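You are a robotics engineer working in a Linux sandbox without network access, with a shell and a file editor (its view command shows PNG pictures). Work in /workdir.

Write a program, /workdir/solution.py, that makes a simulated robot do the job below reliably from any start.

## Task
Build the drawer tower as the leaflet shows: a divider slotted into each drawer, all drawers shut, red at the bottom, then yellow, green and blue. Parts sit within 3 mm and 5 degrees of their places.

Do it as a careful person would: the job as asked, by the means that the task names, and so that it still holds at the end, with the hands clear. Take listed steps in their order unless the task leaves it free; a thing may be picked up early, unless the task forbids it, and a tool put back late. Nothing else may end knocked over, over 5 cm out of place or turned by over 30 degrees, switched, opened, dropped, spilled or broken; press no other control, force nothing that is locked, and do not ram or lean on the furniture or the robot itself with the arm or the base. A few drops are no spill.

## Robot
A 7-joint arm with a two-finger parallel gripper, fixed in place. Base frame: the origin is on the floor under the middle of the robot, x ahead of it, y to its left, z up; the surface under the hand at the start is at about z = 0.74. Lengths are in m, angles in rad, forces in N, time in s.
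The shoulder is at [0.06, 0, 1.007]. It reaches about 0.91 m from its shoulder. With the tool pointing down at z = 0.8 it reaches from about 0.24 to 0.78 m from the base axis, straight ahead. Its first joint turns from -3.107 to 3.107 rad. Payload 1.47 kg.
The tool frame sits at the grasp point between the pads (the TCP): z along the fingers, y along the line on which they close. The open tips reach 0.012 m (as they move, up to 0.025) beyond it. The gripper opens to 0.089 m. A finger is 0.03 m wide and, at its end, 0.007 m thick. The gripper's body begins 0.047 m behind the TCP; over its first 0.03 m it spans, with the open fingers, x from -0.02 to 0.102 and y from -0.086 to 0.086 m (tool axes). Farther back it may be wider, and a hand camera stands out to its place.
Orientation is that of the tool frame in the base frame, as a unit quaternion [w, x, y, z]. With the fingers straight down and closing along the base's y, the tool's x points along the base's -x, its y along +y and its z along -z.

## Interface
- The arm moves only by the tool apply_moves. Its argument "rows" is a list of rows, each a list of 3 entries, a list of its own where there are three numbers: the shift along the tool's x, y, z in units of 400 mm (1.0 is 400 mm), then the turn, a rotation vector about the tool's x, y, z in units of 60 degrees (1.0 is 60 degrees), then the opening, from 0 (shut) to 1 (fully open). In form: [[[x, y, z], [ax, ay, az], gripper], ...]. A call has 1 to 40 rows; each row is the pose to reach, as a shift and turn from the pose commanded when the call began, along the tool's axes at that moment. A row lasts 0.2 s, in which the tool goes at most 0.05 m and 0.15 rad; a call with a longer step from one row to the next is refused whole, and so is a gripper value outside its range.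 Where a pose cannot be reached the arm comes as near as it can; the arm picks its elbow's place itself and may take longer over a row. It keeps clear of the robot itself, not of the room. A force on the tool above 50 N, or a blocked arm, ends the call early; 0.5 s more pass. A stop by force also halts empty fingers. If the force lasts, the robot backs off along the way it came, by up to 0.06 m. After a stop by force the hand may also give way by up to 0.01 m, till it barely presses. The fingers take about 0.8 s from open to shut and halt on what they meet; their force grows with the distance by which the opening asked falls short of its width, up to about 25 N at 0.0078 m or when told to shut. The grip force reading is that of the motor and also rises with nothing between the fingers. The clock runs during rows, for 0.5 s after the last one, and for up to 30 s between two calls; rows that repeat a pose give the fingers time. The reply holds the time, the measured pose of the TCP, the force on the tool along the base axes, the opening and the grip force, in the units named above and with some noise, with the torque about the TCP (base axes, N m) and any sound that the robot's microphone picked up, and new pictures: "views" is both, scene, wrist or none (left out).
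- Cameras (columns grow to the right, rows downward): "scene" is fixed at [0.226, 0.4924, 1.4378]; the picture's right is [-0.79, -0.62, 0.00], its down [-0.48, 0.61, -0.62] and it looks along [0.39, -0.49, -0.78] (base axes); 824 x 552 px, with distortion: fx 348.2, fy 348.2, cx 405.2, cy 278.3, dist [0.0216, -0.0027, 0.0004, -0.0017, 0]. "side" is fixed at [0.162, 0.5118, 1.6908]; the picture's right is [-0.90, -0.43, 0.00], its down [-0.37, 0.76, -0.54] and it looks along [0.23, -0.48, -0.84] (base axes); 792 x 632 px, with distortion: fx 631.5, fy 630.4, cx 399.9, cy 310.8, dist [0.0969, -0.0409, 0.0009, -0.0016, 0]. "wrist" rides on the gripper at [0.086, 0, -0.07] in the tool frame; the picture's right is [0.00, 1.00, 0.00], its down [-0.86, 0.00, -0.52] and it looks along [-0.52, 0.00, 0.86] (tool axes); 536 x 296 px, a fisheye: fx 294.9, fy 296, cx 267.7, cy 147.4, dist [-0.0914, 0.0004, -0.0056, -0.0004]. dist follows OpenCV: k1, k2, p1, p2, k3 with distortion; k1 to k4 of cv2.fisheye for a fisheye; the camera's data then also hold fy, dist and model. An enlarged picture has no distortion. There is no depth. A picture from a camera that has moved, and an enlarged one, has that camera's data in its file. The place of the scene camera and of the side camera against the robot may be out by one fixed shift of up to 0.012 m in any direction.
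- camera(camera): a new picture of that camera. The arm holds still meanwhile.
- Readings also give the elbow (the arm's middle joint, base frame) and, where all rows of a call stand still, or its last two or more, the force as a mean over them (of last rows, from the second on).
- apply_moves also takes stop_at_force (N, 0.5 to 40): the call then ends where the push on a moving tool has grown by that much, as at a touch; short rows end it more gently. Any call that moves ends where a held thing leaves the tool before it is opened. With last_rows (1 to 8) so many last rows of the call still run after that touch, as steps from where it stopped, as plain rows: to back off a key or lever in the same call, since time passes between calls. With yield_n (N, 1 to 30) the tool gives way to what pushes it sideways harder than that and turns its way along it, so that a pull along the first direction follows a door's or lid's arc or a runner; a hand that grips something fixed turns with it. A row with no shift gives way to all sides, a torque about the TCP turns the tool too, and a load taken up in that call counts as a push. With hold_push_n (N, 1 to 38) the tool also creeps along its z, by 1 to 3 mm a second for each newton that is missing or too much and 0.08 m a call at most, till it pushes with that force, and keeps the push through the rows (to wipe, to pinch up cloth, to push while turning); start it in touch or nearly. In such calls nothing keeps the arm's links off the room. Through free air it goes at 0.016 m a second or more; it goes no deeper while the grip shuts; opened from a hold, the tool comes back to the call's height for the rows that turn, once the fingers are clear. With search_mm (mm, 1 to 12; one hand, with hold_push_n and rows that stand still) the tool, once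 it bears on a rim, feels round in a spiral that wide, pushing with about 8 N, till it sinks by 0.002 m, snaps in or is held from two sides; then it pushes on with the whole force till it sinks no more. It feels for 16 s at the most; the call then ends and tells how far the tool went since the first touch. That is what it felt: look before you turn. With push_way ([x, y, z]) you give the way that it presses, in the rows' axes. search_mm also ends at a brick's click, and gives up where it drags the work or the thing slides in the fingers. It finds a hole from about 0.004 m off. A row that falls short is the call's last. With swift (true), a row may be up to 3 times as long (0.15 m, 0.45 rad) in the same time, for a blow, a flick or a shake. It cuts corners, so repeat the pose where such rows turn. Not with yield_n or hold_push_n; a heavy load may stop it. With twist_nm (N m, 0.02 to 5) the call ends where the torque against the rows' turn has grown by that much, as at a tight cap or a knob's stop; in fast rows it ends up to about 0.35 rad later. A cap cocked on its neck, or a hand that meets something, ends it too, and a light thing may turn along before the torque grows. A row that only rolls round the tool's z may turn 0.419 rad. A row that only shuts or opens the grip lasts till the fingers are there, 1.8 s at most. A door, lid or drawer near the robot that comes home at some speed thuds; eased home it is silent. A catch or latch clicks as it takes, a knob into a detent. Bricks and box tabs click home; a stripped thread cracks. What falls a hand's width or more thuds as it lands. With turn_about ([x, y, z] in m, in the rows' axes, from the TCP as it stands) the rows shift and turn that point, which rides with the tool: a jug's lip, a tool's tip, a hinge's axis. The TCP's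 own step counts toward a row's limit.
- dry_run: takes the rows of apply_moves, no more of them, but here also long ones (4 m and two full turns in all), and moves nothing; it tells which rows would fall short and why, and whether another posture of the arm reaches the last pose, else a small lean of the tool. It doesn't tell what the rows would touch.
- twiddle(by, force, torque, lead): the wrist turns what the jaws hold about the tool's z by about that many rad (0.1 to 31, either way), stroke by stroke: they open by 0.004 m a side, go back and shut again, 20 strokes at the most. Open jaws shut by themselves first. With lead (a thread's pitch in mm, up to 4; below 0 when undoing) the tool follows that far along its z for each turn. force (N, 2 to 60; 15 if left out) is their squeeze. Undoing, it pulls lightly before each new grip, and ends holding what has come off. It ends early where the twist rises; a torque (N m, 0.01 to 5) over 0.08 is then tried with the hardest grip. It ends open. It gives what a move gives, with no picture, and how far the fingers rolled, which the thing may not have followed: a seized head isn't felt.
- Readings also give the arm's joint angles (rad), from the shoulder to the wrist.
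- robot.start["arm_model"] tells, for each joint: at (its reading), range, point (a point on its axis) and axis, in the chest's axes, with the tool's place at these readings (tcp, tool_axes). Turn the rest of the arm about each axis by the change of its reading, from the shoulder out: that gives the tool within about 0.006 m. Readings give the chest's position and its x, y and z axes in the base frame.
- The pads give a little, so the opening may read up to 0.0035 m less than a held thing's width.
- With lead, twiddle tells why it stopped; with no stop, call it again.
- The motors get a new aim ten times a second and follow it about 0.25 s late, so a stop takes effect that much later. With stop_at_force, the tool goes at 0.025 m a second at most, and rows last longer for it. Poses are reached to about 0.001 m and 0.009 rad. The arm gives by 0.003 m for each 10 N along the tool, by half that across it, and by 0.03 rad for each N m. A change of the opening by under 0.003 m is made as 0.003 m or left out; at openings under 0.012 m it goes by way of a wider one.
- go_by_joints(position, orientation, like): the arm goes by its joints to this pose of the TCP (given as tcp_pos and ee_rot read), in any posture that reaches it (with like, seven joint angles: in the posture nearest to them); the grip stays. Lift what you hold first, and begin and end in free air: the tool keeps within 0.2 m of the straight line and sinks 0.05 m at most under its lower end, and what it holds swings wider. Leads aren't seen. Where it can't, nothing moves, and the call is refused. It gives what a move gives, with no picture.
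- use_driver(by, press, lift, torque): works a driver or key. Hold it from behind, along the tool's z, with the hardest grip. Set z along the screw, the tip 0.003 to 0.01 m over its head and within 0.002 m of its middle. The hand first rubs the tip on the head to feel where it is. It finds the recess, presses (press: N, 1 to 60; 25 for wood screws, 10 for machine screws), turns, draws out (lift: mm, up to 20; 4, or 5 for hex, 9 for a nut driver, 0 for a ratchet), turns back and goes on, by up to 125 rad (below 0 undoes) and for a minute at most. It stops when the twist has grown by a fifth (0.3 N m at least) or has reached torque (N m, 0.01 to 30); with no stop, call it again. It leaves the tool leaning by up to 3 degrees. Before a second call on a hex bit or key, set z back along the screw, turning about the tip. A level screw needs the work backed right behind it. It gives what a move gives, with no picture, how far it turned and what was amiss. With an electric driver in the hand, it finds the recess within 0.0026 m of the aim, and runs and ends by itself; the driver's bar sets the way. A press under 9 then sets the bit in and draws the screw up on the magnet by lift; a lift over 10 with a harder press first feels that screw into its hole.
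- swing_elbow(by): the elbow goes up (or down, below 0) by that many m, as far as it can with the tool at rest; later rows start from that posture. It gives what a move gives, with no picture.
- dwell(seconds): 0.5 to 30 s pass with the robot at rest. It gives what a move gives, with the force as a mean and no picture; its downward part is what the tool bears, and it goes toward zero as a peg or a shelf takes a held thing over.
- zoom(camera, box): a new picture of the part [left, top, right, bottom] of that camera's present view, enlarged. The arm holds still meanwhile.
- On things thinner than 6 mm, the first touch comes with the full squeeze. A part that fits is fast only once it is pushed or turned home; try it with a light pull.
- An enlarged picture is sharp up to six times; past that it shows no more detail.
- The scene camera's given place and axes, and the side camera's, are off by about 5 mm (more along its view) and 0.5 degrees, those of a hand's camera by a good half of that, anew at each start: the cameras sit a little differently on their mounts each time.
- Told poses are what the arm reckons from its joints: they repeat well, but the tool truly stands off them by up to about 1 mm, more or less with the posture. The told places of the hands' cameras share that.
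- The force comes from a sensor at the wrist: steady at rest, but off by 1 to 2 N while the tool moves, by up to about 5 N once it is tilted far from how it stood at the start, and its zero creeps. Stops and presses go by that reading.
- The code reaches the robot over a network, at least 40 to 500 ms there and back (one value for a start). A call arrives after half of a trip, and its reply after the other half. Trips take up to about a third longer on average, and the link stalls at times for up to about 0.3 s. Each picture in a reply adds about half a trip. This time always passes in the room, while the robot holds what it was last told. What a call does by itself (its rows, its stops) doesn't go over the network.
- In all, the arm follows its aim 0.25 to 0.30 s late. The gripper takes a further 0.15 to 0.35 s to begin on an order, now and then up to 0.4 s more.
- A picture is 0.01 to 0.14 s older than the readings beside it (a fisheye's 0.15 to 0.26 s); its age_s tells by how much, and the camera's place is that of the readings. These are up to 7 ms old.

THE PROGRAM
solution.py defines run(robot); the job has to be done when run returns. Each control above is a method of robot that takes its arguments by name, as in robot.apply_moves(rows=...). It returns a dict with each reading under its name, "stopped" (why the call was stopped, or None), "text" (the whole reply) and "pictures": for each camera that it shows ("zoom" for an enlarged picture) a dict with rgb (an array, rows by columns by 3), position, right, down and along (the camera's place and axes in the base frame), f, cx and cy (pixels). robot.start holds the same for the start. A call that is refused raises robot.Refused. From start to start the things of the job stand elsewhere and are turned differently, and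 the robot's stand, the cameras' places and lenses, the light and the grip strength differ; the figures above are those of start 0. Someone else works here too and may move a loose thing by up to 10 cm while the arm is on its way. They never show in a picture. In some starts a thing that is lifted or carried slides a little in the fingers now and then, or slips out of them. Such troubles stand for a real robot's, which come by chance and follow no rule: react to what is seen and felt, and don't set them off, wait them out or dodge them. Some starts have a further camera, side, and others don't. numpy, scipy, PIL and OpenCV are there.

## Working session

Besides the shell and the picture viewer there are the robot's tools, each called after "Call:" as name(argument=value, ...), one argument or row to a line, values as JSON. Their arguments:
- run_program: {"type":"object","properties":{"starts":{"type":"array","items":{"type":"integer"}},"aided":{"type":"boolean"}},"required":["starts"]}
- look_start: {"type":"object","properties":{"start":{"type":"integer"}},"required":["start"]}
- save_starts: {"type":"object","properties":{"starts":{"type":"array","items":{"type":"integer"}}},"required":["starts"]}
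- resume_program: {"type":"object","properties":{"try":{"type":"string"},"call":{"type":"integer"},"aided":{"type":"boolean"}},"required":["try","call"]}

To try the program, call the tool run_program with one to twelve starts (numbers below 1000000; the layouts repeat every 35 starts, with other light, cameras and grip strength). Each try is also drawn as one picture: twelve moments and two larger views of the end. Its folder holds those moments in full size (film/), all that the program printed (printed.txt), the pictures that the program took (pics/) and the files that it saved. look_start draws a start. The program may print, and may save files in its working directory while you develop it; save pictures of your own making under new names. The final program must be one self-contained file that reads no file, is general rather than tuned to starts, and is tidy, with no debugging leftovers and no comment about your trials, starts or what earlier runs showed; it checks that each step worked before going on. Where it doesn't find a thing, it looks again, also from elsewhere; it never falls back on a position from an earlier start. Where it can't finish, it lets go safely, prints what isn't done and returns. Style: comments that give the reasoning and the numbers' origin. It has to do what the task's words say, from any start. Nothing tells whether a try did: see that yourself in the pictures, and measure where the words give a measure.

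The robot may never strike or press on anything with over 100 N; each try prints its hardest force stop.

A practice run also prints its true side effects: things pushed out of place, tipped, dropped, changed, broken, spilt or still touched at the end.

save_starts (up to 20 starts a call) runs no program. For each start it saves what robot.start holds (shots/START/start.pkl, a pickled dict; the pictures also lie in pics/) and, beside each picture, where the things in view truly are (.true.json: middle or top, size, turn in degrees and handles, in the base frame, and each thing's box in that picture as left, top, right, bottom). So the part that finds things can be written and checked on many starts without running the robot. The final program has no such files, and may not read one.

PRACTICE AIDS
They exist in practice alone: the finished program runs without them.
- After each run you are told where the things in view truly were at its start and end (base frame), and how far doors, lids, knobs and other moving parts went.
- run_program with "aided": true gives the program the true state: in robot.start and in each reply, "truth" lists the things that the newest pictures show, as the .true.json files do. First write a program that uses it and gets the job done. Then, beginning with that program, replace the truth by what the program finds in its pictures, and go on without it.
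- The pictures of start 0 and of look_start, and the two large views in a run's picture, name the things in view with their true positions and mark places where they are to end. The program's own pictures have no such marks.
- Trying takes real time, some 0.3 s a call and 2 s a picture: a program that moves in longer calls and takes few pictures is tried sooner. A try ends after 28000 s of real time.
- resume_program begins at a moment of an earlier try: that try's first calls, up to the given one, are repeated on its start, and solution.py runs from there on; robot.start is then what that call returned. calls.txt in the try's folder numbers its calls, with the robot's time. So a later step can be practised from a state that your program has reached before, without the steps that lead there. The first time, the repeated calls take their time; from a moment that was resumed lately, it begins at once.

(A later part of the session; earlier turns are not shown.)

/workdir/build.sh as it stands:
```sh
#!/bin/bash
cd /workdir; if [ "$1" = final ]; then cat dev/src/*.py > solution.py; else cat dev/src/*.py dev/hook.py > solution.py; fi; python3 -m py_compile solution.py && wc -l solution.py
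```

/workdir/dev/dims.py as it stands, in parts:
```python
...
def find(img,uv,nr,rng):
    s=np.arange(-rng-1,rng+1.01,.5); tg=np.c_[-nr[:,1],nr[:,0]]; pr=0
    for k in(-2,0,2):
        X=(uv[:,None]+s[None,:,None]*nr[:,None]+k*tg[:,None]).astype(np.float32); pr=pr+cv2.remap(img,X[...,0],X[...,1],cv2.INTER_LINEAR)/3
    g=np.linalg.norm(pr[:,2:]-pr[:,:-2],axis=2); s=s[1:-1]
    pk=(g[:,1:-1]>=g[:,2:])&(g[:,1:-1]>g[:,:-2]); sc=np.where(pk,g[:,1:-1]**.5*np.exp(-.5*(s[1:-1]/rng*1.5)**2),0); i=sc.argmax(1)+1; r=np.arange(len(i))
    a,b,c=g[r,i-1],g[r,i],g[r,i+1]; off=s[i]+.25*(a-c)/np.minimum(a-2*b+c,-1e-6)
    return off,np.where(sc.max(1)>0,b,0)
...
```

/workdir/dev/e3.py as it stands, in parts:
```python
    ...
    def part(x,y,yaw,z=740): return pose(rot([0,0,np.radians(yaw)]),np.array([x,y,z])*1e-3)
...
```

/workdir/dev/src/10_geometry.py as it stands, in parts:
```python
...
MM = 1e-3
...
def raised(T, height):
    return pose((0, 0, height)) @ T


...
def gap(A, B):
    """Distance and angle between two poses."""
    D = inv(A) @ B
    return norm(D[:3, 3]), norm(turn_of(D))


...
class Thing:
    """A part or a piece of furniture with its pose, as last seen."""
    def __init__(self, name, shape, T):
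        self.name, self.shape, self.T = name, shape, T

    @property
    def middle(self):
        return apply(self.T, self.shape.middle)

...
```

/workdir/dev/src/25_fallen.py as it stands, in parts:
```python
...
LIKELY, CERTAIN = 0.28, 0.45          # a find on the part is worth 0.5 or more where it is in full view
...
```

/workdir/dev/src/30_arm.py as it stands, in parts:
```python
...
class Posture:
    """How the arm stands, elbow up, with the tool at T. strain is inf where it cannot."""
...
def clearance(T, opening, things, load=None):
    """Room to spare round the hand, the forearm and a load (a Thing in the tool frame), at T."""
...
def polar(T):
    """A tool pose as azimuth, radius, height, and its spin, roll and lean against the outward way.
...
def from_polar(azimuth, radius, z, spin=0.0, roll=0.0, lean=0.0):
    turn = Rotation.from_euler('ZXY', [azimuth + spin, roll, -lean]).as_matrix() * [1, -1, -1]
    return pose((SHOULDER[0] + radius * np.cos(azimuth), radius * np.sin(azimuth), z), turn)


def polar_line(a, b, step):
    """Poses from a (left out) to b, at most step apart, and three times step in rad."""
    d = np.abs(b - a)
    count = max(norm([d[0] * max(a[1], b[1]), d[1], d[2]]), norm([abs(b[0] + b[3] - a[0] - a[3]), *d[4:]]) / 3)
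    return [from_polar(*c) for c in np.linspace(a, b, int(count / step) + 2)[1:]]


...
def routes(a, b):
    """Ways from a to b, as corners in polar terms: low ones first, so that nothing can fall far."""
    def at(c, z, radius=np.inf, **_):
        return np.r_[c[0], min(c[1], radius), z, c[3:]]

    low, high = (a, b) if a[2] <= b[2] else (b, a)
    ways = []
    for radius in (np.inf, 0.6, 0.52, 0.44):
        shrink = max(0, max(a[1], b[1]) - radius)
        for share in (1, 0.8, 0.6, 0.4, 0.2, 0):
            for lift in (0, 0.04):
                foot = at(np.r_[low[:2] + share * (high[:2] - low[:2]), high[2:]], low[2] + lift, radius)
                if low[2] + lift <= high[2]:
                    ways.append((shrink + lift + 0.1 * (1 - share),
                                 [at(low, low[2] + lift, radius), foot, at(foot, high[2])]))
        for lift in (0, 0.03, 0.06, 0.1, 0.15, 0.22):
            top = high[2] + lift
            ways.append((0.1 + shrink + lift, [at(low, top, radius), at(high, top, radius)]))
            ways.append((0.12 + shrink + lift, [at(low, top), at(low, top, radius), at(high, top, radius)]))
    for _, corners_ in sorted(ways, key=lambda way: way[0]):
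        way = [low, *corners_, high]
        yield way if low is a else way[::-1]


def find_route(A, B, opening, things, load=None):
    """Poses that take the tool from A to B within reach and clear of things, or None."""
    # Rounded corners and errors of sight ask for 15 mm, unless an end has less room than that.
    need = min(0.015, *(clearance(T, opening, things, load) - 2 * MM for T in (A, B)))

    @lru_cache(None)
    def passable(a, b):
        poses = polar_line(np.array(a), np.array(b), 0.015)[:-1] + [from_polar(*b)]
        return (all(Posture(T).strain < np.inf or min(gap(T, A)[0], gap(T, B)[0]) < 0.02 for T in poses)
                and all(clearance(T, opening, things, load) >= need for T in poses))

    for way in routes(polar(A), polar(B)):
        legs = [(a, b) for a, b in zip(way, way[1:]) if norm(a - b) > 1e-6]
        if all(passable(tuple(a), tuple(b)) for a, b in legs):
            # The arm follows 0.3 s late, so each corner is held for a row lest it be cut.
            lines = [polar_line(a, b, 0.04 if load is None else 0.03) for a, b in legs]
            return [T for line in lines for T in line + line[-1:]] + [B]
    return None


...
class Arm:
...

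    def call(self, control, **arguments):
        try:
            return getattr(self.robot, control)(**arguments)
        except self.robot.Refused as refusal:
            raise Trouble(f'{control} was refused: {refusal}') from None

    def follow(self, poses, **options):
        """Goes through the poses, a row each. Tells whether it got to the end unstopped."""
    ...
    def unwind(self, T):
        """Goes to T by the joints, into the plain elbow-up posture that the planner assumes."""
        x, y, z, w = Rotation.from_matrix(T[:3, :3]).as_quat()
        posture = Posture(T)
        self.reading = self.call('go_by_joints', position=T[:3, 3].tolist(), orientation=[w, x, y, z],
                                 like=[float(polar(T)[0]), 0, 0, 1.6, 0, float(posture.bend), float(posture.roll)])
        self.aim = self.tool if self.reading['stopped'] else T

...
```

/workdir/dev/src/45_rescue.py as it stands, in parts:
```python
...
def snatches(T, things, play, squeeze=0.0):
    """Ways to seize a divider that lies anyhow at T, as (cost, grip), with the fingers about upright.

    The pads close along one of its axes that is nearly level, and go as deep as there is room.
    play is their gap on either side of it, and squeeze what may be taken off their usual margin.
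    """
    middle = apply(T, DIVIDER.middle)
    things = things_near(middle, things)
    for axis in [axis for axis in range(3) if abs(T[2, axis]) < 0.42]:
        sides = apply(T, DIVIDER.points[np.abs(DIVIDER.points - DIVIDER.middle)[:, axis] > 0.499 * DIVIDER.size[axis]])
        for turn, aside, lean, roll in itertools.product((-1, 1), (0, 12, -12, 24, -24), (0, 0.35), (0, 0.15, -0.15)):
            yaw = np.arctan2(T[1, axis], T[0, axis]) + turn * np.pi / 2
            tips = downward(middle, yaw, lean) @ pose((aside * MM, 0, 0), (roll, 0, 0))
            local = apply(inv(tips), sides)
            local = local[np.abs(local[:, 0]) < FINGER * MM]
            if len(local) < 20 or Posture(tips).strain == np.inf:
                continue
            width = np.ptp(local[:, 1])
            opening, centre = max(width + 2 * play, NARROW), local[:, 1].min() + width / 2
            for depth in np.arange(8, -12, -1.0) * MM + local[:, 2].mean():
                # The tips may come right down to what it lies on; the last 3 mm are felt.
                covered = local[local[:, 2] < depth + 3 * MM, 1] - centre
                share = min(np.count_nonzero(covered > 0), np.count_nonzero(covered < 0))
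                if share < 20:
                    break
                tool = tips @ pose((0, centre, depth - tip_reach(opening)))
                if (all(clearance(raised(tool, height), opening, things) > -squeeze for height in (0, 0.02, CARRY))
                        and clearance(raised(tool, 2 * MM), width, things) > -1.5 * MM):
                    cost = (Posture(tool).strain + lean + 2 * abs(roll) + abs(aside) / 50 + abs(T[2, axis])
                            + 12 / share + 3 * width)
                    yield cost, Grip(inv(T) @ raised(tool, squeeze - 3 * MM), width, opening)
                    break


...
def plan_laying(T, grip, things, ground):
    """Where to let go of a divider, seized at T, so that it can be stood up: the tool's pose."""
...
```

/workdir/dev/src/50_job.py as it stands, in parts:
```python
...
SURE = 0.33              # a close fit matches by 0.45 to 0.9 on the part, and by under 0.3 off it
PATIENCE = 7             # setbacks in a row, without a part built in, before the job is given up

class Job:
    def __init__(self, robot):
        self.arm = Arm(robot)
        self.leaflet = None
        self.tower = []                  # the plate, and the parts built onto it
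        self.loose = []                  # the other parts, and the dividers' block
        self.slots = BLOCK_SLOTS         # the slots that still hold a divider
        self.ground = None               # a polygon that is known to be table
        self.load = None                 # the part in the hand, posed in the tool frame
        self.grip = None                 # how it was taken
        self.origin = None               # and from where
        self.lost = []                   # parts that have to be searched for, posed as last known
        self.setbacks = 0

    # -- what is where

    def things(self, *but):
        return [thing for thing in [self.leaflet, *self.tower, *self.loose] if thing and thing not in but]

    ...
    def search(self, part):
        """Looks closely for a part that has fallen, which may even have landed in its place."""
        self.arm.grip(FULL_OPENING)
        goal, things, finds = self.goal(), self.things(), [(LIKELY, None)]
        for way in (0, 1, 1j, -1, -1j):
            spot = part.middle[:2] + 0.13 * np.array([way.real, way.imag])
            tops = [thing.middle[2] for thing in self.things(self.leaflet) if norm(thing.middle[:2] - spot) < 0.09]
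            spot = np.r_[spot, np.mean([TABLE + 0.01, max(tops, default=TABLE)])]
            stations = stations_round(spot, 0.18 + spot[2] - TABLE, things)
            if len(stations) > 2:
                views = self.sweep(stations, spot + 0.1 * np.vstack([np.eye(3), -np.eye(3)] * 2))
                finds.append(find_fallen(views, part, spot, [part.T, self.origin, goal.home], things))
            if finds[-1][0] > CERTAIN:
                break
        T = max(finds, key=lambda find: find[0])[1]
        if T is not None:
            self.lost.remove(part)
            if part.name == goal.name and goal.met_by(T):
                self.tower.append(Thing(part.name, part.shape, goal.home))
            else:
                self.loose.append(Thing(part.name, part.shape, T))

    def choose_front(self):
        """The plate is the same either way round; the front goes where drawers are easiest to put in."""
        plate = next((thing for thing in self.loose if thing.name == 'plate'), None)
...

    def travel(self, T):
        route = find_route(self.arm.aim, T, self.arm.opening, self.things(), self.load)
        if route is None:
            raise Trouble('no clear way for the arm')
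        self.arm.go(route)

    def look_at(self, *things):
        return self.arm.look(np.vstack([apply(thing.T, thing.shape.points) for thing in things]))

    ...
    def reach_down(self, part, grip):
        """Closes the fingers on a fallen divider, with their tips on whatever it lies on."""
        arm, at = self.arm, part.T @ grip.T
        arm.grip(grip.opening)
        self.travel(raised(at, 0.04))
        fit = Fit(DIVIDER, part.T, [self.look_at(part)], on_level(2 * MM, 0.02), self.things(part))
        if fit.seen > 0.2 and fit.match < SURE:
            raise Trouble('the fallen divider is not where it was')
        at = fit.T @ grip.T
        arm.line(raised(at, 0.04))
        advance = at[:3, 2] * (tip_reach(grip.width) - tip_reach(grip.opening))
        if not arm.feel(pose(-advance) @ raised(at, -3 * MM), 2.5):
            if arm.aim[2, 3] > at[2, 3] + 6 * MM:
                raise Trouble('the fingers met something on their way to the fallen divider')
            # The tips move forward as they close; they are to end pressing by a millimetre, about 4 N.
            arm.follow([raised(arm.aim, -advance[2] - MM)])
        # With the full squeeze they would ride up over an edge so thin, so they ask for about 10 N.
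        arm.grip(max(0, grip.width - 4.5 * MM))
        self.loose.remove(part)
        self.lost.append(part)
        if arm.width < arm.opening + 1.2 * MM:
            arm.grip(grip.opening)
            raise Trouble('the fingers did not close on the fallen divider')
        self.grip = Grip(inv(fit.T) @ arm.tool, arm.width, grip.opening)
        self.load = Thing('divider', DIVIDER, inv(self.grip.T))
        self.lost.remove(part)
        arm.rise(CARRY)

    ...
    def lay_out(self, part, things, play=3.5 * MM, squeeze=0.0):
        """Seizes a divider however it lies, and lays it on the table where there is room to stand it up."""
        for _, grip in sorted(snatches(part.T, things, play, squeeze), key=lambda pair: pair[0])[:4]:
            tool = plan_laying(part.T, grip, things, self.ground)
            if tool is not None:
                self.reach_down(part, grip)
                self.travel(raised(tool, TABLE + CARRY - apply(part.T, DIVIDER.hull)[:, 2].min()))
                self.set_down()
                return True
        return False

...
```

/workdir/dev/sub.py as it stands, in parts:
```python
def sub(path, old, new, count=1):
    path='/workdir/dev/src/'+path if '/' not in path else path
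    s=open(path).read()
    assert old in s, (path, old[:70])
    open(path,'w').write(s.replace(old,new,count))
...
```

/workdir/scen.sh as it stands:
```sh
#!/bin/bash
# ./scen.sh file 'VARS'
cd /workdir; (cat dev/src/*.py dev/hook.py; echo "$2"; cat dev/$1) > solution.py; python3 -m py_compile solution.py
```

```bash
cd /workdir; cat dev/src/20_vision.py
```

```text
# ---------------------------------------------------------------- pictures and edge fitting

def camera_pose(picture):
    axes = np.array([picture['right'], picture['down'], picture['along']]).T
    return pose(picture['position'], Rotation.from_matrix(axes).as_matrix())


class View:
    """An enlarged (so undistorted) picture of the hand camera."""

    def __init__(self, picture, tool, opening, mount_error):
        self.rgb = picture['rgb']
        self.f, self.centre = picture['f'], np.array([picture['cx'], picture['cy']])
        self.told = camera_pose(picture)
        self.T = self.told @ mount_error
        self.tool = tool
        # The square root evens out edges in light and in shade; the blur takes off the grain.
        root = 16 * np.sqrt(self.rgb.astype(np.float32) + 4)
        self.image = cv2.GaussianBlur(root, (0, 0), 0.8)
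        self.grain = max(0.4, float(np.median(norm(self.image[:, 2:] - self.image[:, :-2], axis=2))))
        self.open = self._past_hand(opening)

    def _past_hand(self, opening, cell=4):
        """Which pixels the gripper leaves free, with a margin of two cells."""
        rows, cols = self.rgb.shape[:2]
        v, u = np.mgrid[cell / 2:rows:cell, cell / 2:cols:cell]
        camera = inv(self.tool) @ self.T
        rays = np.c_[(np.c_[u.ravel(), v.ravel()] - self.centre) / self.f, np.ones(u.size)]
        hit = hand(int(round(opening / MM))).entry(camera[:3, 3], rays @ camera[:3, :3].T) < np.inf
        hit = cv2.dilate(hit.reshape(u.shape).astype(np.uint8), np.ones((5, 5), np.uint8))
        hit[[0, -1]] = hit[:, [0, -1]] = 1
        return cv2.resize(hit, (cols, rows), interpolation=cv2.INTER_NEAREST) == 0

    @property
    def eye(self):
        return self.T[:3, 3]

    def project(self, points):
        local = apply(inv(self.T), points)
        return local[:, :2] / np.maximum(local[:, 2:], 1e-3) * self.f + self.centre

    def shows(self, points, blockers):
        """Which points are in the picture and hidden by neither the hand nor a blocker."""
        last = np.array(self.open.shape[::-1]) - 1
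        u, v = np.clip(np.round(self.project(points)), 0, last).astype(int).T
        seen = self.open[v, u] & (apply(inv(self.T), points)[:, 2] > 0.02)
        for thing in blockers:
            index = np.flatnonzero(seen)
            rays = points[index] - self.eye
            length = norm(rays, axis=1)
            to_middle = thing.middle - self.eye
            near = norm(np.cross(rays, to_middle), axis=1) < thing.shape.radius * length
            if near.any():
                back = inv(thing.T)
                entry = thing.shape.entry(apply(back, self.eye), rays[near] @ back[:3, :3].T)
                seen[index[near]] = entry > 1 - 0.6 * MM / length[near]
        return seen

    def sample(self, uv):
        uv = uv.astype(np.float32)
        return cv2.remap(self.image, uv[..., 0], uv[..., 1], cv2.INTER_LINEAR, borderMode=cv2.BORDER_REPLICATE)

    def to_plane(self, picture, grid):
        """The picture as seen on a level plane; grid takes (column, row, 1) to that plane's points."""
        back = inv(self.T)
        lens = np.array([[self.f, 0, self.centre[0]], [0, self.f, self.centre[1]], [0, 0, 1]])
        H = lens @ (back[:3, :3] @ grid + np.outer(back[:3, 3], UP))
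        return cv2.warpPerspective(picture, H, MAP_SIZE, flags=cv2.INTER_LINEAR | cv2.WARP_INVERSE_MAP)


class Edges:
    """A model's visible edge points in one view, with the colour steps found across each of them."""

    def __init__(self, view, shape, T, blockers, reach):
        points = apply(T, shape.points)
        seen = view.shows(points, [Thing('', shape, T), *blockers])
        self.points, self.convex = points[seen], shape.convex[seen]
        self.count = len(self.points)
        if not self.count:
            return
        uv = view.project(self.points)
        along = view.project(self.points + 0.1 * MM * shape.ways[seen] @ T[:3, :3].T) - uv
        along /= norm(along, axis=1)[:, None] + 1e-12
        across = np.c_[along[:, 1], -along[:, 0]]
        # Pixels across the edge for each metre that the point moves along the base axes.
        local = apply(inv(view.T), self.points)
        self.scale = view.f / local[:, 2]
        slope = np.c_[across, -(across * local[:, :2]).sum(1) / local[:, 2]]
        self.slope = self.scale[:, None] * slope @ view.T[:3, :3].T
        half = int(np.clip(reach * np.median(self.scale), 3, 60)) + 2
        steps = np.arange(-half, half + 0.1, 0.5)
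        line = uv[:, None] + steps[:, None] * across[:, None]
        left, middle, right = (view.sample(line + k * along[:, None]) for k in (-1.5, 0, 1.5))
        mean = (left + middle + right) / 3
        step = norm(mean[:, 2:] - mean[:, :-2], axis=2)
        # What changes along the edge instead of across it is grain, or another edge that crosses.
        step = np.maximum(step - norm(right - left, axis=2)[:, 1:-1] / 4 - 0.3 * view.grain, 0)
        self.offsets, self.step = steps[1:-1], step
        self.strength = step / (step + 2.5 + view.grain)

    def motion(self, about):
        """Pixels across the edge for a shift and a turn about a point, along the base axes."""
        return np.c_[self.slope, np.cross(self.points - about, self.slope)]

    def nearest(self, reach):
        """Offset (pixels) and strength of the best edge within about that reach of each point."""
        s, rows = self.step, np.arange(self.count)
        spread = np.maximum(reach * self.scale, 1.2)[:, None]
        peak = (s[:, 1:-1] >= s[:, 2:]) & (s[:, 1:-1] > s[:, :-2])
        worth = peak * self.strength[:, 1:-1] * np.exp(-(self.offsets[1:-1] / spread) ** 2)
        i = worth.argmax(1) + 1
        a, b, c = s[rows, i - 1], s[rows, i], s[rows, i + 1]
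        offset = self.offsets[i] + np.clip(0.25 * (a - c) / np.minimum(a - 2 * b + c, -1e-6), -0.5, 0.5)
        return offset, self.strength[rows, i] * (worth.max(1) > 0.02)


def freedoms(shifts, turns, axes=np.eye(3), lever=np.zeros(3)):
    """The motions a fit may use: columns of shift and turn, each as long as the doubt about it.

    The turns go round a pivot, from which lever leads to the middle of the part.
    """
    basis = np.zeros((6, 6))
    basis[:3, :3], basis[3:, 3:] = axes * shifts, axes * turns
    basis[:3, 3:] = np.cross(basis[3:, 3:].T, lever).T
    return basis[:, np.r_[shifts, turns] > 0]


def on_level(shift, turn):
    return freedoms([shift, shift, 0], [0, 0, turn])


def any_way(shift, turn):
    return freedoms([shift] * 3, [turn] * 3)


def moved(T, about, motion):
    return pose(about + motion[:3], motion[3:]) @ pose(-about) @ T


def coarse_motion(edges, about, basis, smear):
    """The motion within the basis that lays most edge points on colour steps.

    Walls 3 mm thick give parallel edges that would trap a mere descent, so the whole range is
    tried first, with the steps smeared to the width of the search's mesh.
    """
    tables = []
    for e in edges:
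        keep = slice(None, None, max(1, sum(x.count for x in edges) // 400))
        width = 2 * int(smear * np.median(e.scale)) + 1
        wide = cv2.dilate(e.strength[keep], np.ones((1, width), np.uint8))
        tables.append((0.5 * (wide + cv2.blur(e.strength[keep], (width, 1))), 2 * e.motion(about)[keep] @ basis))

    def worth(trials):
        total = -0.002 * sum(len(t) for t, _ in tables) * (trials ** 2).sum(1)
        for table, gain in tables:
            last = table.shape[1] - 1
            column = np.clip(np.rint(gain @ trials.T + last / 2), 0, last).astype(int)
            total = total + np.take_along_axis(table, column, 1).sum(0)
        return total

    dice, n = np.random.default_rng(0), basis.shape[1]
    trials = np.vstack([np.zeros(n), dice.uniform(-1, 1, (2000, n)), dice.normal(0, 0.25, (500, n))])
    for spread in (0.2, 0.1, 0.05, 0.025):
        best = trials[np.argsort(-worth(trials))[:20]]
        trials = np.vstack([best, np.repeat(best, 25, 0) + dice.normal(0, spread, (500, n))])
    return basis @ trials[worth(trials).argmax()]


class Fit:
    """A model's pose fitted to the edges in some views.

    match is the mean strength of the colour steps right on its convex edges (0 to 1), and seen
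    the number of edge points in view, as a share of all that the model has.
    """

    def __init__(self, shape, T, views, basis, blockers=()):
        self.T, self.match, self.seen = T, 0.0, 0.0
        span = norm(np.abs(basis[:3]).sum(1)) * 0.8 + norm(np.abs(basis[3:]).sum(1)) * shape.radius * 0.6

        def look(reach):
            edges = [Edges(view, shape, self.T, blockers, reach) for view in views]
            return [e for e in edges if e.count >= 8], apply(self.T, shape.middle)

        edges, about = look(span)
        if not edges:
            return
        total = coarse_motion(edges, about, basis, span / 20)
        self.T = moved(T, about, total)
        total = np.linalg.lstsq(basis, total, rcond=None)[0]
        for reach in (1.2 * MM, 0.8 * MM, 0.5 * MM, 0.4 * MM):
            edges, about = look(2 * reach)
            if not edges:
                return
            gain = np.vstack([e.motion(about) for e in edges]) @ basis
            offset, strength = np.hstack([e.nearest(reach) for e in edges])
            slack = np.maximum(np.hstack([e.scale for e in edges]) * reach / 2, 0.5)
            change = robust_solve(gain, offset, strength, slack, total)
            self.T, total = moved(self.T, about, basis @ change), total + change
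        hit = strength * (np.abs(offset - gain @ change) < 2 * slack)
        convex = np.hstack([e.convex for e in edges])
        self.match = hit[convex].mean() if convex.any() else 0.0
        self.seen = convex.sum() / shape.convex.sum()


def robust_solve(gain, offset, strength, slack, so_far, rounds=5):
    """Least squares that discounts strays; the unknowns are in units of their prior doubt."""
    change = np.zeros(gain.shape[1])
    for _ in range(rounds):
        # Neighbours on one edge share their errors, so ten points count as one.
        weight = 0.1 * strength / slack ** 2 / (1 + ((offset - gain @ change) / slack) ** 2)
        change = np.linalg.solve(gain.T @ (gain * weight[:, None]) + np.eye(len(change)),
                                 gain.T @ (weight * offset) - so_far)
    return change


def calibrate(views, things, mount_error):
    """The hand camera's true place on its mount, from things that several views show.

    The told place is off by a few mm. Such an error moves a thing differently in views that are
    turned differently, so it can be solved for along with the things' places on the table. In the
    first round each thing is fitted to each view alone, so that the right edges are paired.
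    """
    doubt = np.diag([3 * MM, 3 * MM, 5 * MM, 0.006, 0.006, 0.006])
    basis = on_level(8 * MM, 0.05)
    for first, reach in ((True, 1.2 * MM), (False, 1.2 * MM), (False, 0.8 * MM), (False, 0.5 * MM), (False, 0.5 * MM)):
        gains, found, scales = [], [], []
        for (k, thing), view in itertools.product(enumerate(things), views):
            others, T = [t for t in things if t is not thing], thing.T
            if first:
                alone = Fit(thing.shape, T, [view], basis, others)
                if alone.match < 0.3 or alone.seen < 0.25:
                    continue
                T = alone.T
            e = Edges(view, thing.shape, T, others, 2 * reach)
            if e.count >= 8:
                motion = e.motion(thing.middle)
                gain = np.zeros((e.count, 6 + 3 * len(things)))
                gain[:, :6] = -e.motion(view.eye) @ np.kron(np.eye(2), view.T[:3, :3]) @ doubt
                gain[:, 6 + 3 * k:9 + 3 * k] = motion @ basis
                offset, strength = e.nearest(reach)
                offset += motion @ np.r_[apply(T, thing.shape.middle) - thing.middle, turn_of(T @ inv(thing.T))]
                gains.append(gain)
                found.append((offset, strength))
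                scales.append(e.scale)
        if not gains:
            raise Trouble('the parts are not seen well enough to calibrate the hand camera')
        so_far = np.r_[inv(doubt) @ np.r_[mount_error[:3, 3], turn_of(mount_error)], np.zeros(3 * len(things))]
        change = robust_solve(np.vstack(gains), *np.hstack(found),
                              np.maximum(np.hstack(scales) * reach / 2, 0.5), so_far, rounds=15 if first else 5)
        mount_error = mount_error @ twist(doubt @ change[:6])
        for view in views:
            view.T = view.told @ mount_error
        for thing, part in zip(things, change[6:].reshape(-1, 3)):
            thing.T = moved(thing.T, thing.middle, basis @ part)
    return mount_error


# ---------------------------------------------------------------- finding things on the table

CELL = 2.5 * MM
MAP_CORNER, MAP_SIZE = np.array([0.1, -0.8]), (440, 640)       # all that the arm can reach, and more


def map_grid(z):
    return np.array([[CELL, 0, MAP_CORNER[0]], [0, CELL, MAP_CORNER[1]], [0, 0, z]])


def edge_spectrum(views, z):
    """The Fourier transform of the edges on the level plane at z.

    An edge is a complex number: its strength, and twice its direction. Edges at that height fall
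    on the same cells in all views, while those at other heights smear out.
    """
    total, weight = 0, 0.3
    for view in views:
        image = view.to_plane(view.image, map_grid(z))
        valid = cv2.erode((view.to_plane(view.open.astype(np.float32), map_grid(z)) > 0.99).astype(np.float32),
                          np.ones((3, 3), np.uint8))
        gx, gy = (cv2.Sobel(image, -1, a, 1 - a, scale=1 / 8) for a in (1, 0))
        real, imag = (gx * gx - gy * gy).sum(2), 2 * (gx * gy).sum(2)
        size = np.hypot(real, imag) ** 0.5
        total = total + np.dstack([real, imag]) * (valid / (size * (size + 4) + 1e-6))[..., None]
        weight = weight + valid
    edges = cv2.GaussianBlur(total / weight[..., None], (0, 0), 0.7)
    return fft.fft2(edges[..., 0] + 1j * edges[..., 1])


def rim_places(views, shape, count, allowed, stance=np.eye(4), yaws=None):
    """The poses on the table at which a shape's level rims match the edge maps best."""
    points, ways = apply(stance, shape.points), shape.ways @ stance[:3, :3].T
    levels = []
    for rim in shape.rims:
        on = (np.abs(shape.points[:, 2] - rim) < 1.1 * MM) & (np.abs(ways[:, 2]) < 0.01) & shape.convex
        levels.append((points[on] @ [1, 1j, 0], ways[on] @ [1, 1j, 0],
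                       edge_spectrum(views, TABLE + points[on, 2].mean())))
    if yaws is None:
        yaws = np.radians(np.arange(0, 180 if shape.two_way else 360, 5))
    best, best_yaw = np.zeros(MAP_SIZE[::-1]), np.zeros(MAP_SIZE[::-1])
    for yaw in yaws:
        turn, product = np.exp(1j * yaw), 0
        for spots, directions, spectrum in levels:
            cells, kernel = spots * turn / CELL, np.zeros(MAP_SIZE[::-1], np.complex64)
            np.add.at(kernel, (np.rint(cells.imag).astype(int), np.rint(cells.real).astype(int)),
                      -(directions * turn) ** 2)
            product = product + spectrum * fft.fft2(kernel).conj()
        score = fft.ifft2(product).real * allowed
        best_yaw[score > best] = yaw
        best = np.maximum(best, score)
    places = []
    while len(places) < count and best.max() > 0:
        row, column = np.unravel_index(best.argmax(), best.shape)
        places.append(flat(*(map_grid(TABLE) @ [column, row, 1]), best_yaw[row, column]) @ stance)
        cv2.circle(best, (int(column), int(row)), int(0.03 / CELL), 0, -1)
    return places


def free_cells(things):
    """The cells of the map where the middle of a part could lie, given what stands there."""
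    rows, columns = np.indices(MAP_SIZE[::-1]).reshape(2, -1)
    points = np.c_[columns, rows, np.ones(len(rows))] @ map_grid(TABLE + 5 * MM).T
    free = norm(points[:, :2], axis=1) < 1.1
    for thing in things:
        near = free & (norm(points - thing.middle, axis=1) < thing.shape.radius + 0.02)
        free[near] = thing.shape.distance(apply(inv(thing.T), points[near])) > 0.02
    return free.reshape(MAP_SIZE[::-1])


def find_leaflet(views):
    """The leaflet faces the robot; its ruled lines tell it from the table's edges."""
    places = rim_places(views, LEAFLET, 6, free_cells([]), LEAFLET_LEAN, np.radians(np.arange(-135, -45, 2)))
    fits = [Fit(LEAFLET, T, views, freedoms([0.04, 0.006, 0], [0, 0, 0.03], flat(0, 0, 0, yaw_of(T))[:3, :3]))
            for T in places]
    best = max(fits, key=lambda fit: fit.match * min(fit.seen, 1))
    if best.match < 0.2:
        raise Trouble('the leaflet is not to be seen, so the arm cannot keep clear of it')
    return Thing('leaflet', EASEL, best.T)


# The parts' colours in the hand camera. Only their hues are compared, as the light differs.
COLOURS = {'plate': (89, 86, 74), 'frame': (113, 104, 81), 'cover': (126, 117, 91), 'block': (89, 67, 43),
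           'divider': (48, 45, 40), 'red drawer': (104, 32, 21), 'yellow drawer': (120, 94, 18),
           'green drawer': (36, 69, 28), 'blue drawer': (42, 52, 72)}


def hue(colour):
    return np.log(colour) - np.log(colour).mean(-1, keepdims=True)


def colours_at(points, views, blockers):
    """The colours of those of the points that the views show."""
    samples = [np.zeros((0, 3))]
    for view in views:
        u, v = np.round(view.project(points[view.shows(points, blockers)])).astype(int).T
        samples.append(view.rgb[v, u])
    samples = np.vstack(samples)
    return samples + 4 if len(samples) else np.ones((1, 3))


def overlap(a, b):
    """Whether two things would take up the same piece of table."""
    if norm(a.middle - b.middle) > a.shape.radius + b.shape.radius:
        return False
    local = apply(inv(a.T) @ b.T, b.shape.surface) - a.shape.middle
    return (np.abs(local[:, :2]) < a.shape.size[:2] / 2 - 0.012).all(1).any()


def either_way(shape, T, views, basis, blockers):
    """The better fit of a part and of the same part turned by half a turn, which looks much alike."""
    turned = T @ pose((0, -4.5 * MM if shape is DRAWER else 0, 0), (0, 0, np.pi))
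    return max((Fit(shape, U, views, basis, blockers) for U in ([T] if shape.two_way else [T, turned])),
               key=lambda fit: fit.match)


def find_parts(views, wanted, fixed, before=()):
    """Those of the wanted parts, given as (name, shape), that the views show upright on the table.

    The places of things seen before are tried along with those that the edges suggest.
    """
    allowed, candidates = free_cells(fixed), []
    for shape in dict.fromkeys(shape for _, shape in wanted):
        names = [name for name, its in wanted if its is shape]
        # The plate's plain outline also fits the frames and the cover, so it needs more tries.
        places = rim_places(views, shape, len(names) + (7 if shape is PLATE else 3), allowed)
        for T in places + [levelled(thing.T, TABLE) for thing in before if thing.shape is shape]:
            fit = either_way(shape, T, views, on_level(6 * MM, 0.07), fixed)
            seen = hue(np.median(colours_at(apply(fit.T, shape.surface), views, [Thing('', shape, fit.T), *fixed]), 0))
            for name in set(names):
                worth = fit.match * min(1, 2 * fit.seen) - 0.25 * norm(seen - hue(COLOURS[name]))
                candidates.append((worth, Thing(name, shape, fit.T)))
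    found, missing = [], [name for name, _ in wanted]
    for worth, thing in sorted(candidates, key=lambda c: (c[1].shape is PLATE, -c[0])):
        if worth > 0.2 and thing.name in missing and not any(overlap(thing, other) for other in found):
            found.append(thing)
            missing.remove(thing.name)
    return found
```

```bash
cd /workdir/dev; cat sub.py; python3 - <<'EOF'
from sub import *
sub(R, """    The pads close along one of its axes that is nearly level, and go as deep as there is room.
    play is their gap on either side of it, and squeeze what may be taken off their usual margin.
""", """    The pads close along one of its axes that is nearly level, and go as deep as there is room.
    They lean a little, since square tips may ride up over so thin an edge, while their corners bite.
    play is their gap on either side of it, and squeeze what may be taken off their usual margin.
""")
sub(R, """        for turn, aside, lean, roll in itertools.product((-1, 1), (0, 12, -12, 24, -24), (0, 0.35), (0, 0.15, -0.15)):
""", """        for turn, aside, lean, roll in itertools.product((-1, 1), range(-24, 25, 8), (0.15, -0.15, 0.35), (0, 0.15, -0.15)):
""")
sub(R, """                covered = local[local[:, 2] < depth + 3 * MM, 1] - centre
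                share = min(np.count_nonzero(covered > 0), np.count_nonzero(covered < 0))
                if share < 20:
                    break
""", """                covered = local[local[:, 2] < depth + 2.5 * MM]
                share = min(np.count_nonzero(covered[:, 1] > centre), np.count_nonzero(covered[:, 1] < centre))
                if share < 8:
                    break
""")
sub(R, """                    cost = (Posture(tool).strain + lean + 2 * abs(roll) + abs(aside) / 50 + abs(T[2, axis])
                            + 12 / share + 3 * width)
""", """                    off_centre = abs(covered[:, 0].mean() + aside * MM)
                    cost = (Posture(tool).strain + abs(lean) / 2 + 2 * abs(roll) + 20 * off_centre + abs(T[2, axis])
                            + 6 / share + 3 * width)
""")
sub(J, """            # The tips move forward as they close; they are to end pressing by a millimetre, about 4 N.
            arm.follow([raised(arm.aim, -advance[2] - MM)])
        # With the full squeeze they would ride up over an edge so thin, so they ask for about 10 N.
        arm.grip(max(0, grip.width - 4.5 * MM))
        self.loose.remove(part)
        self.lost.append(part)
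        if arm.width < arm.opening + 1.2 * MM:
""", """            # The tips move forward as they close; they are to end pressing by 2 mm, about 4 N.
            arm.follow([raised(arm.aim, -advance[2] - 2 * MM)])
        arm.grip(0)
        self.loose.remove(part)
        self.lost.append(part)
        if arm.width < max(grip.width - 4 * MM, 1.2 * MM):
""")
sub(J, """        for _, grip in sorted(snatches(part.T, things, play, squeeze), key=lambda pair: pair[0])[:4]:
            tool = plan_laying(part.T, grip, things, self.ground)
            if tool is not None:
""", """        def cost_of(option):
            # A way of holding the hand that has been tried on this part before goes to the back.
            return option[0] + 0.4 * sum(gap(part.T @ option[1].T, T)[1] < 0.25 for T in self.tries)

        for _, grip in sorted(snatches(part.T, things, play, squeeze), key=cost_of)[:4]:
            tool = plan_laying(part.T, grip, things, self.ground)
            if tool is not None:
                self.tries.append(part.T @ grip.T)
""")
sub(J, """        self.setbacks = 0

    # -- what is where""", """        self.setbacks = 0                # since a part was last built in
        self.tries = []                  # the tool's poses at a fallen divider since then

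    # -- what is where""")
sub(J, """                    self.setbacks = 0
                upset""", """                    self.setbacks, self.tries = 0, []
                upset""")
sub(J, "PATIENCE = 7   ", "PATIENCE = 10  ")

# search keeps the spot of the fall while a find is doubtful
sub(G, """        self.name, self.shape, self.T = name, shape, T

    @property
    def middle""", """        self.name, self.shape, self.T = name, shape, T
        self.fell_at = None              # where to search again, while this pose is a doubtful find

    @property
    def middle""")
sub(J, """        for way in (0, 1, 1j, -1, -1j):
            spot = part.middle[:2] + 0.13 * np.array([way.real, way.imag])
""", """        centre = part.middle if part.fell_at is None else part.fell_at
        for way in np.array([0, 1, 1j, -1, -1j]) * (0.11 + 0.015 * self.setbacks) * np.exp(0.7j * self.setbacks):
            spot = centre[:2] + [way.real, way.imag]
""")
sub(J, """        T = max(finds, key=lambda find: find[0])[1]
""", """        worth, T = max(finds, key=lambda find: find[0])
""")
sub(J, """                self.loose.append(Thing(part.name, part.shape, T))

    def choose""", """                self.loose.append(Thing(part.name, part.shape, T))
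                self.loose[-1].fell_at = centre if worth < CERTAIN else None

    def choose""")

# routes
sub(A, "    def at(c, z, radius=np.inf, **_):", "    def at(c, z, radius=np.inf):")
sub(A, """    for _, corners_ in sorted(ways, key=lambda way: way[0]):
        way = [low, *corners_, high]
""", """    # A hand that leans far may have to stand upright while it spins.
    ways += [(cost + 0.3, [c * [1, 1, 1, 1, 0, 0] for c in between]) for cost, between in ways]
    for _, between in sorted(ways, key=lambda way: way[0]):
        way = [low, *between, high]
""")
sub(A, """    @lru_cache(None)
    def passable(a, b):
        poses = polar_line(np.array(a), np.array(b), 0.015)[:-1] + [from_polar(*b)]
        return (all(Posture(T).strain < np.inf or min(gap(T, A)[0], gap(T, B)[0]) < 0.02 for T in poses)
                and all(clearance(T, opening, things, load) >= need for T in poses))
""", """    # A wrist that spins while it is nearly straight may flip over.
    least_bend = min(0.5, Posture(A).bend, Posture(B).bend) - 0.08

    def reachable(T):
        posture = Posture(T)
        return (posture.strain < np.inf and posture.bend > least_bend
                or any(distance < 0.02 and angle < 0.06 for distance, angle in (gap(T, A), gap(T, B))))

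    @lru_cache(None)
    def passable(a, b):
        poses = polar_line(np.array(a), np.array(b), 0.015)[:-1] + [from_polar(*b)]
        return all(map(reachable, poses)) and all(clearance(T, opening, things, load) >= need for T in poses)
""")
sub(J, """    def travel(self, T):
        route""", """    def travel(self, T):
        if self.arm.flipped:
            # A move by the joints may stray by 0.2 m and sink by 0.05 m, so it is made high up and near.
            rest = from_polar(polar(self.arm.aim)[0], 0.45, 1.1, *polar(self.arm.aim)[3:4])
            self.arm.follow(find_route(self.arm.aim, rest, self.arm.opening, self.things(), self.load) or [])
            if self.arm.tool[2, 3] > 1.05:
                self.arm.unwind(rest)
        route""")
sub(A, """    def call(self, control""", """    @property
    def flipped(self):
        \"\"\"Whether the wrist is bent the other way than the planner assumes.\"\"\"
        return self.reading['joint angles'][5] < 0

    def call(self, control""")
EOF
cd ..; cat dev/t_plan.py; cat /tmp/pl.sh; cat dev/t_st.py
```

```text
def sub(path, old, new, count=1):
    path='/workdir/dev/src/'+path if '/' not in path else path
    s=open(path).read()
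    assert old in s, (path, old[:70])
    open(path,'w').write(s.replace(old,new,count))
def between(path, a, b, new):
    path='/workdir/dev/src/'+path if '/' not in path else path
    s=open(path).read(); i=s.index(a); j=s.index(b,i+1) if b else len(s)
    open(path,'w').write(s[:i]+new+s[j:])
G,V,F,A,P,R,J='10_geometry.py','20_vision.py','25_fallen.py','30_arm.py','40_plan.py','45_rescue.py','50_job.py'
from lib import *
import os
SH={'weighted':('plate',PLATE),'tier':('frame',FRAME),'stacking':(None,DRAWER),'cover':('cover',COVER),'block':('block',block_with(BLOCK_SLOTS))}
def layout(s):
    th={}
    for f in glob.glob(f'shots/{s}/pics/*.true.json'):
        for t in json.load(open(f))['things']: th[(t['name'],tuple(t['centre']))]=t
    if os.path.exists(f'runs/008_start{s}'):
        for l in pickle.load(open(f'runs/008_start{s}/log.pkl','rb')):
            for t in l['rr']['truth']:
                if ('leaf' in t['name'] or 'block' in t['name']) and not any(k[0]==t['name'] for k in th): th[(t['name'],0)]=t
    out=[]; leaf=None
    for t in th.values():
        T=flat(*t['centre'][:2],TABLE,np.radians(t['yaw']))
        if 'leaf' in t['name']: leaf=Thing('leaflet',EASEL,T@pose((0,-.0965,0))@LEAFLET_LEAN)
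        for k,(n,sh) in SH.items():
            if k in t['name']:
                if sh is DRAWER: T=T@pose((0,.0117,0)); n=t['name'].split()[0]+' drawer'
                if not any(norm(o.T[:2,3]-T[:2,3])<.01 for o in out): out.append(Thing(n,sh,T))
    if leaf is None and os.path.exists(f'runs/008_start{s}'):
        import t_detect; leaf=find_leaflet(t_detect.load(s)[0][:6])
    return out,leaf
class FA:
    aim=survey_stations(0)[6]; opening=.02
    def grip(s,o): s.opening=o
    def go(s,r): s.aim=r[-1]; s.rows=len(r)
class J(Job):
    def __init__(s,loose,leaf):
        s.arm=FA(); s.leaflet=leaf; s.tower=[]; s.loose=loose; s.slots=BLOCK_SLOTS; s.load=None; s.log=[]
        s.ground=ground_under(loose)
    def pick(s,part,grip):
        s.arm.opening=grip.opening; s.travel(part.T@grip.hover); s.arm.aim=raised(part.T@grip.T,CARRY); s.arm.opening=0
        s.load=Thing(part.name,part.shape,inv(grip.T)); s.grip=grip
        if part.shape is DIVIDER:
            y=(inv(s.block.T)@part.T)[1,3]; s.slots=tuple(k for k in s.slots if abs(k*MM-y)>MM); s.block.shape=block_with(s.slots)
        else: s.loose.remove(part)
        s.log.append(f"{part.name[:3]}{'' if grip.final else '*'}({polar(part.T@grip.T)[5]:.2f},{Posture(part.T@grip.T).stretch:.2f}){'!' if grip.cost-polar(part.T@grip.T)[5]**2>.55 else ''}")
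        return True
    def sight(s,goal,grip,seat): return seat
    def park(s,place):
        s.travel(raised(place,CARRY)@inv(s.load.T)); s.loose.append(Thing(s.load.name,s.load.shape,place)); s.load=None; s.log.append('PARK')
    def build_in(s,goal,seat):
        s.travel(raised(seat,goal.rise)@inv(s.load.T)); s.log[-1]+='%.2f'%Posture(s.arm.aim).stretch; s.arm.aim=raised(seat@s.grip.T,.045); s.tower.append(Thing(goal.name,goal.shape,goal.home)); s.load=None
for n in map(int,sys.argv[1:]):
    loose,leaf=layout(n); t0=time.time()
    if leaf is None: leaf=Thing('leaflet',EASEL,flat(max(t.T[0,3] for t in loose if abs(t.T[1,3])<.3)+.12,0.1,TABLE,-np.pi/2)@LEAFLET_LEAN)
    if not any(t.name=='block' for t in loose): b=[t for t in loose if 'blue' in t.name][0]; loose.append(Thing('block',block_with(BLOCK_SLOTS),flat(b.T[0,3]+.02,b.T[1,3]-.15,TABLE,-1.5)))
    j=J(loose,leaf); k=len(loose)
    try:
        j.choose_front()
        while j.to_do: g=j.goal(); j.build_in(g,j.fetch(g))
    except Trouble as e: j.log.append('FAIL '+str(e))
    print(n,k,f'{time.time()-t0:.0f}s front {np.degrees(wrap(yaw_of(j.tower[0].T)+np.pi/2)):.0f}',' '.join(j.log),flush=True)
cd /workdir; export OMP_NUM_THREADS=1; (python3 dev/t_plan.py $1 > /tmp/p1.txt 2>&1 &  python3 dev/t_plan.py $2 > /tmp/p2.txt 2>&1; wait); cat /tmp/p1.txt /tmp/p2.txt | awk '{n=gsub(/PARK/,"PARK"); f=index($0,"FAIL"); printf "%s:%s parks %s %s| ", $1,$3,n, (f?substr($0,f-60):"")}'
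import sys; sys.argv=sys.argv[:1]
exec(open('/workdir/dev/t_plan.py').read())
for n in (1,2,4,5,7,8,12,13):
    loose,leaf=layout(n); ground=ground_under(loose); t0=time.time()
    fr=min([t for t in loose if t.name=='frame'],key=lambda t:norm(t.middle[:2]-[.5,0]))
    loose=[t for t in loose if t is not fr and t.name!='red drawer']+([leaf] if leaf else [])
    ps=list(parking_places(DIVIDER,ground,loose))
    c=np.array([end_grip_cost(p,loose) for p in ps]); t1=time.time()
    l=ps[c.argmin()]; T=l@LYING
    w=plan_parking(Thing('',DIVIDER,l@flat(0,0,0,-np.pi/2)),[(0,END_GRIP)],loose,[],ground); t2=time.time()
    r=w[1] and find_route(raised(T@END_GRIP.T,CARRY),raised(w[1][1]@END_GRIP.T,CARRY),0.06,loose,Thing('',DIVIDER,inv(END_GRIP.T))); 
    S=sorted(snatches(T,loose),key=lambda p:p[0]); t3=time.time(); pl=plan_laying(T,S[0][1],loose,ground)
    print(n,len(ps),(c<np.inf).sum(),(c<.5).sum(),(c<.2).sum(),'park %.2f %.1fs'%(w[0],t2-t1),r and len(r),'lay',pl is not None,'%.1f'%(time.time()-t3))
```

```bash
cd /workdir; ./build.sh; cat dev/lib.py | head -8; sed -i 's/    aim=survey_stations(0)\[6\]; opening=.02/    aim=survey_stations(0)[6]; opening=.02; flipped=False/' dev/t_plan.py; bash /tmp/pl.sh "0 1 2 3 4 5 6 7 8 9" "10 11 12 13 14 15 16 17 18 19"
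```

```text
2180 solution.py
import sys,pickle,time,glob,json
sys.path.insert(0,'/workdir'); sys.path.insert(0,'/workdir/dev')
exec(compile(''.join(open(f).read() for f in sorted(glob.glob('/workdir/dev/src/*.py'))),'/workdir/solution.py','exec'))
np.set_printoptions(suppress=True,linewidth=170,precision=2)
0:18s parks 0 | 1:19s parks 0 | 2:29s parks 3 | 3:27s parks 2 | 4:31s parks 4 | 5:14s parks 0 | 6:27s parks 1 | 7:15s parks 0 | 8:25s parks 2 | 9:17s parks 1 | 10:24s parks 2 | 11:29s parks 1 | 12:21s parks 0 | 13:24s parks 1 | 14:16s parks 0 | 15:17s parks 0 | 16:15s parks 1 | 17:14s parks 1 | 18:27s parks 2 | 19:20s parks 1 | 
```

```bash
cd /workdir; ./scen.sh scen_inj.py "SEED=0; SHAPES=['frame','drawer','cover']; TIMES=(2,11); EACH=1; TIERS=4"
```

```text
(no output)
```

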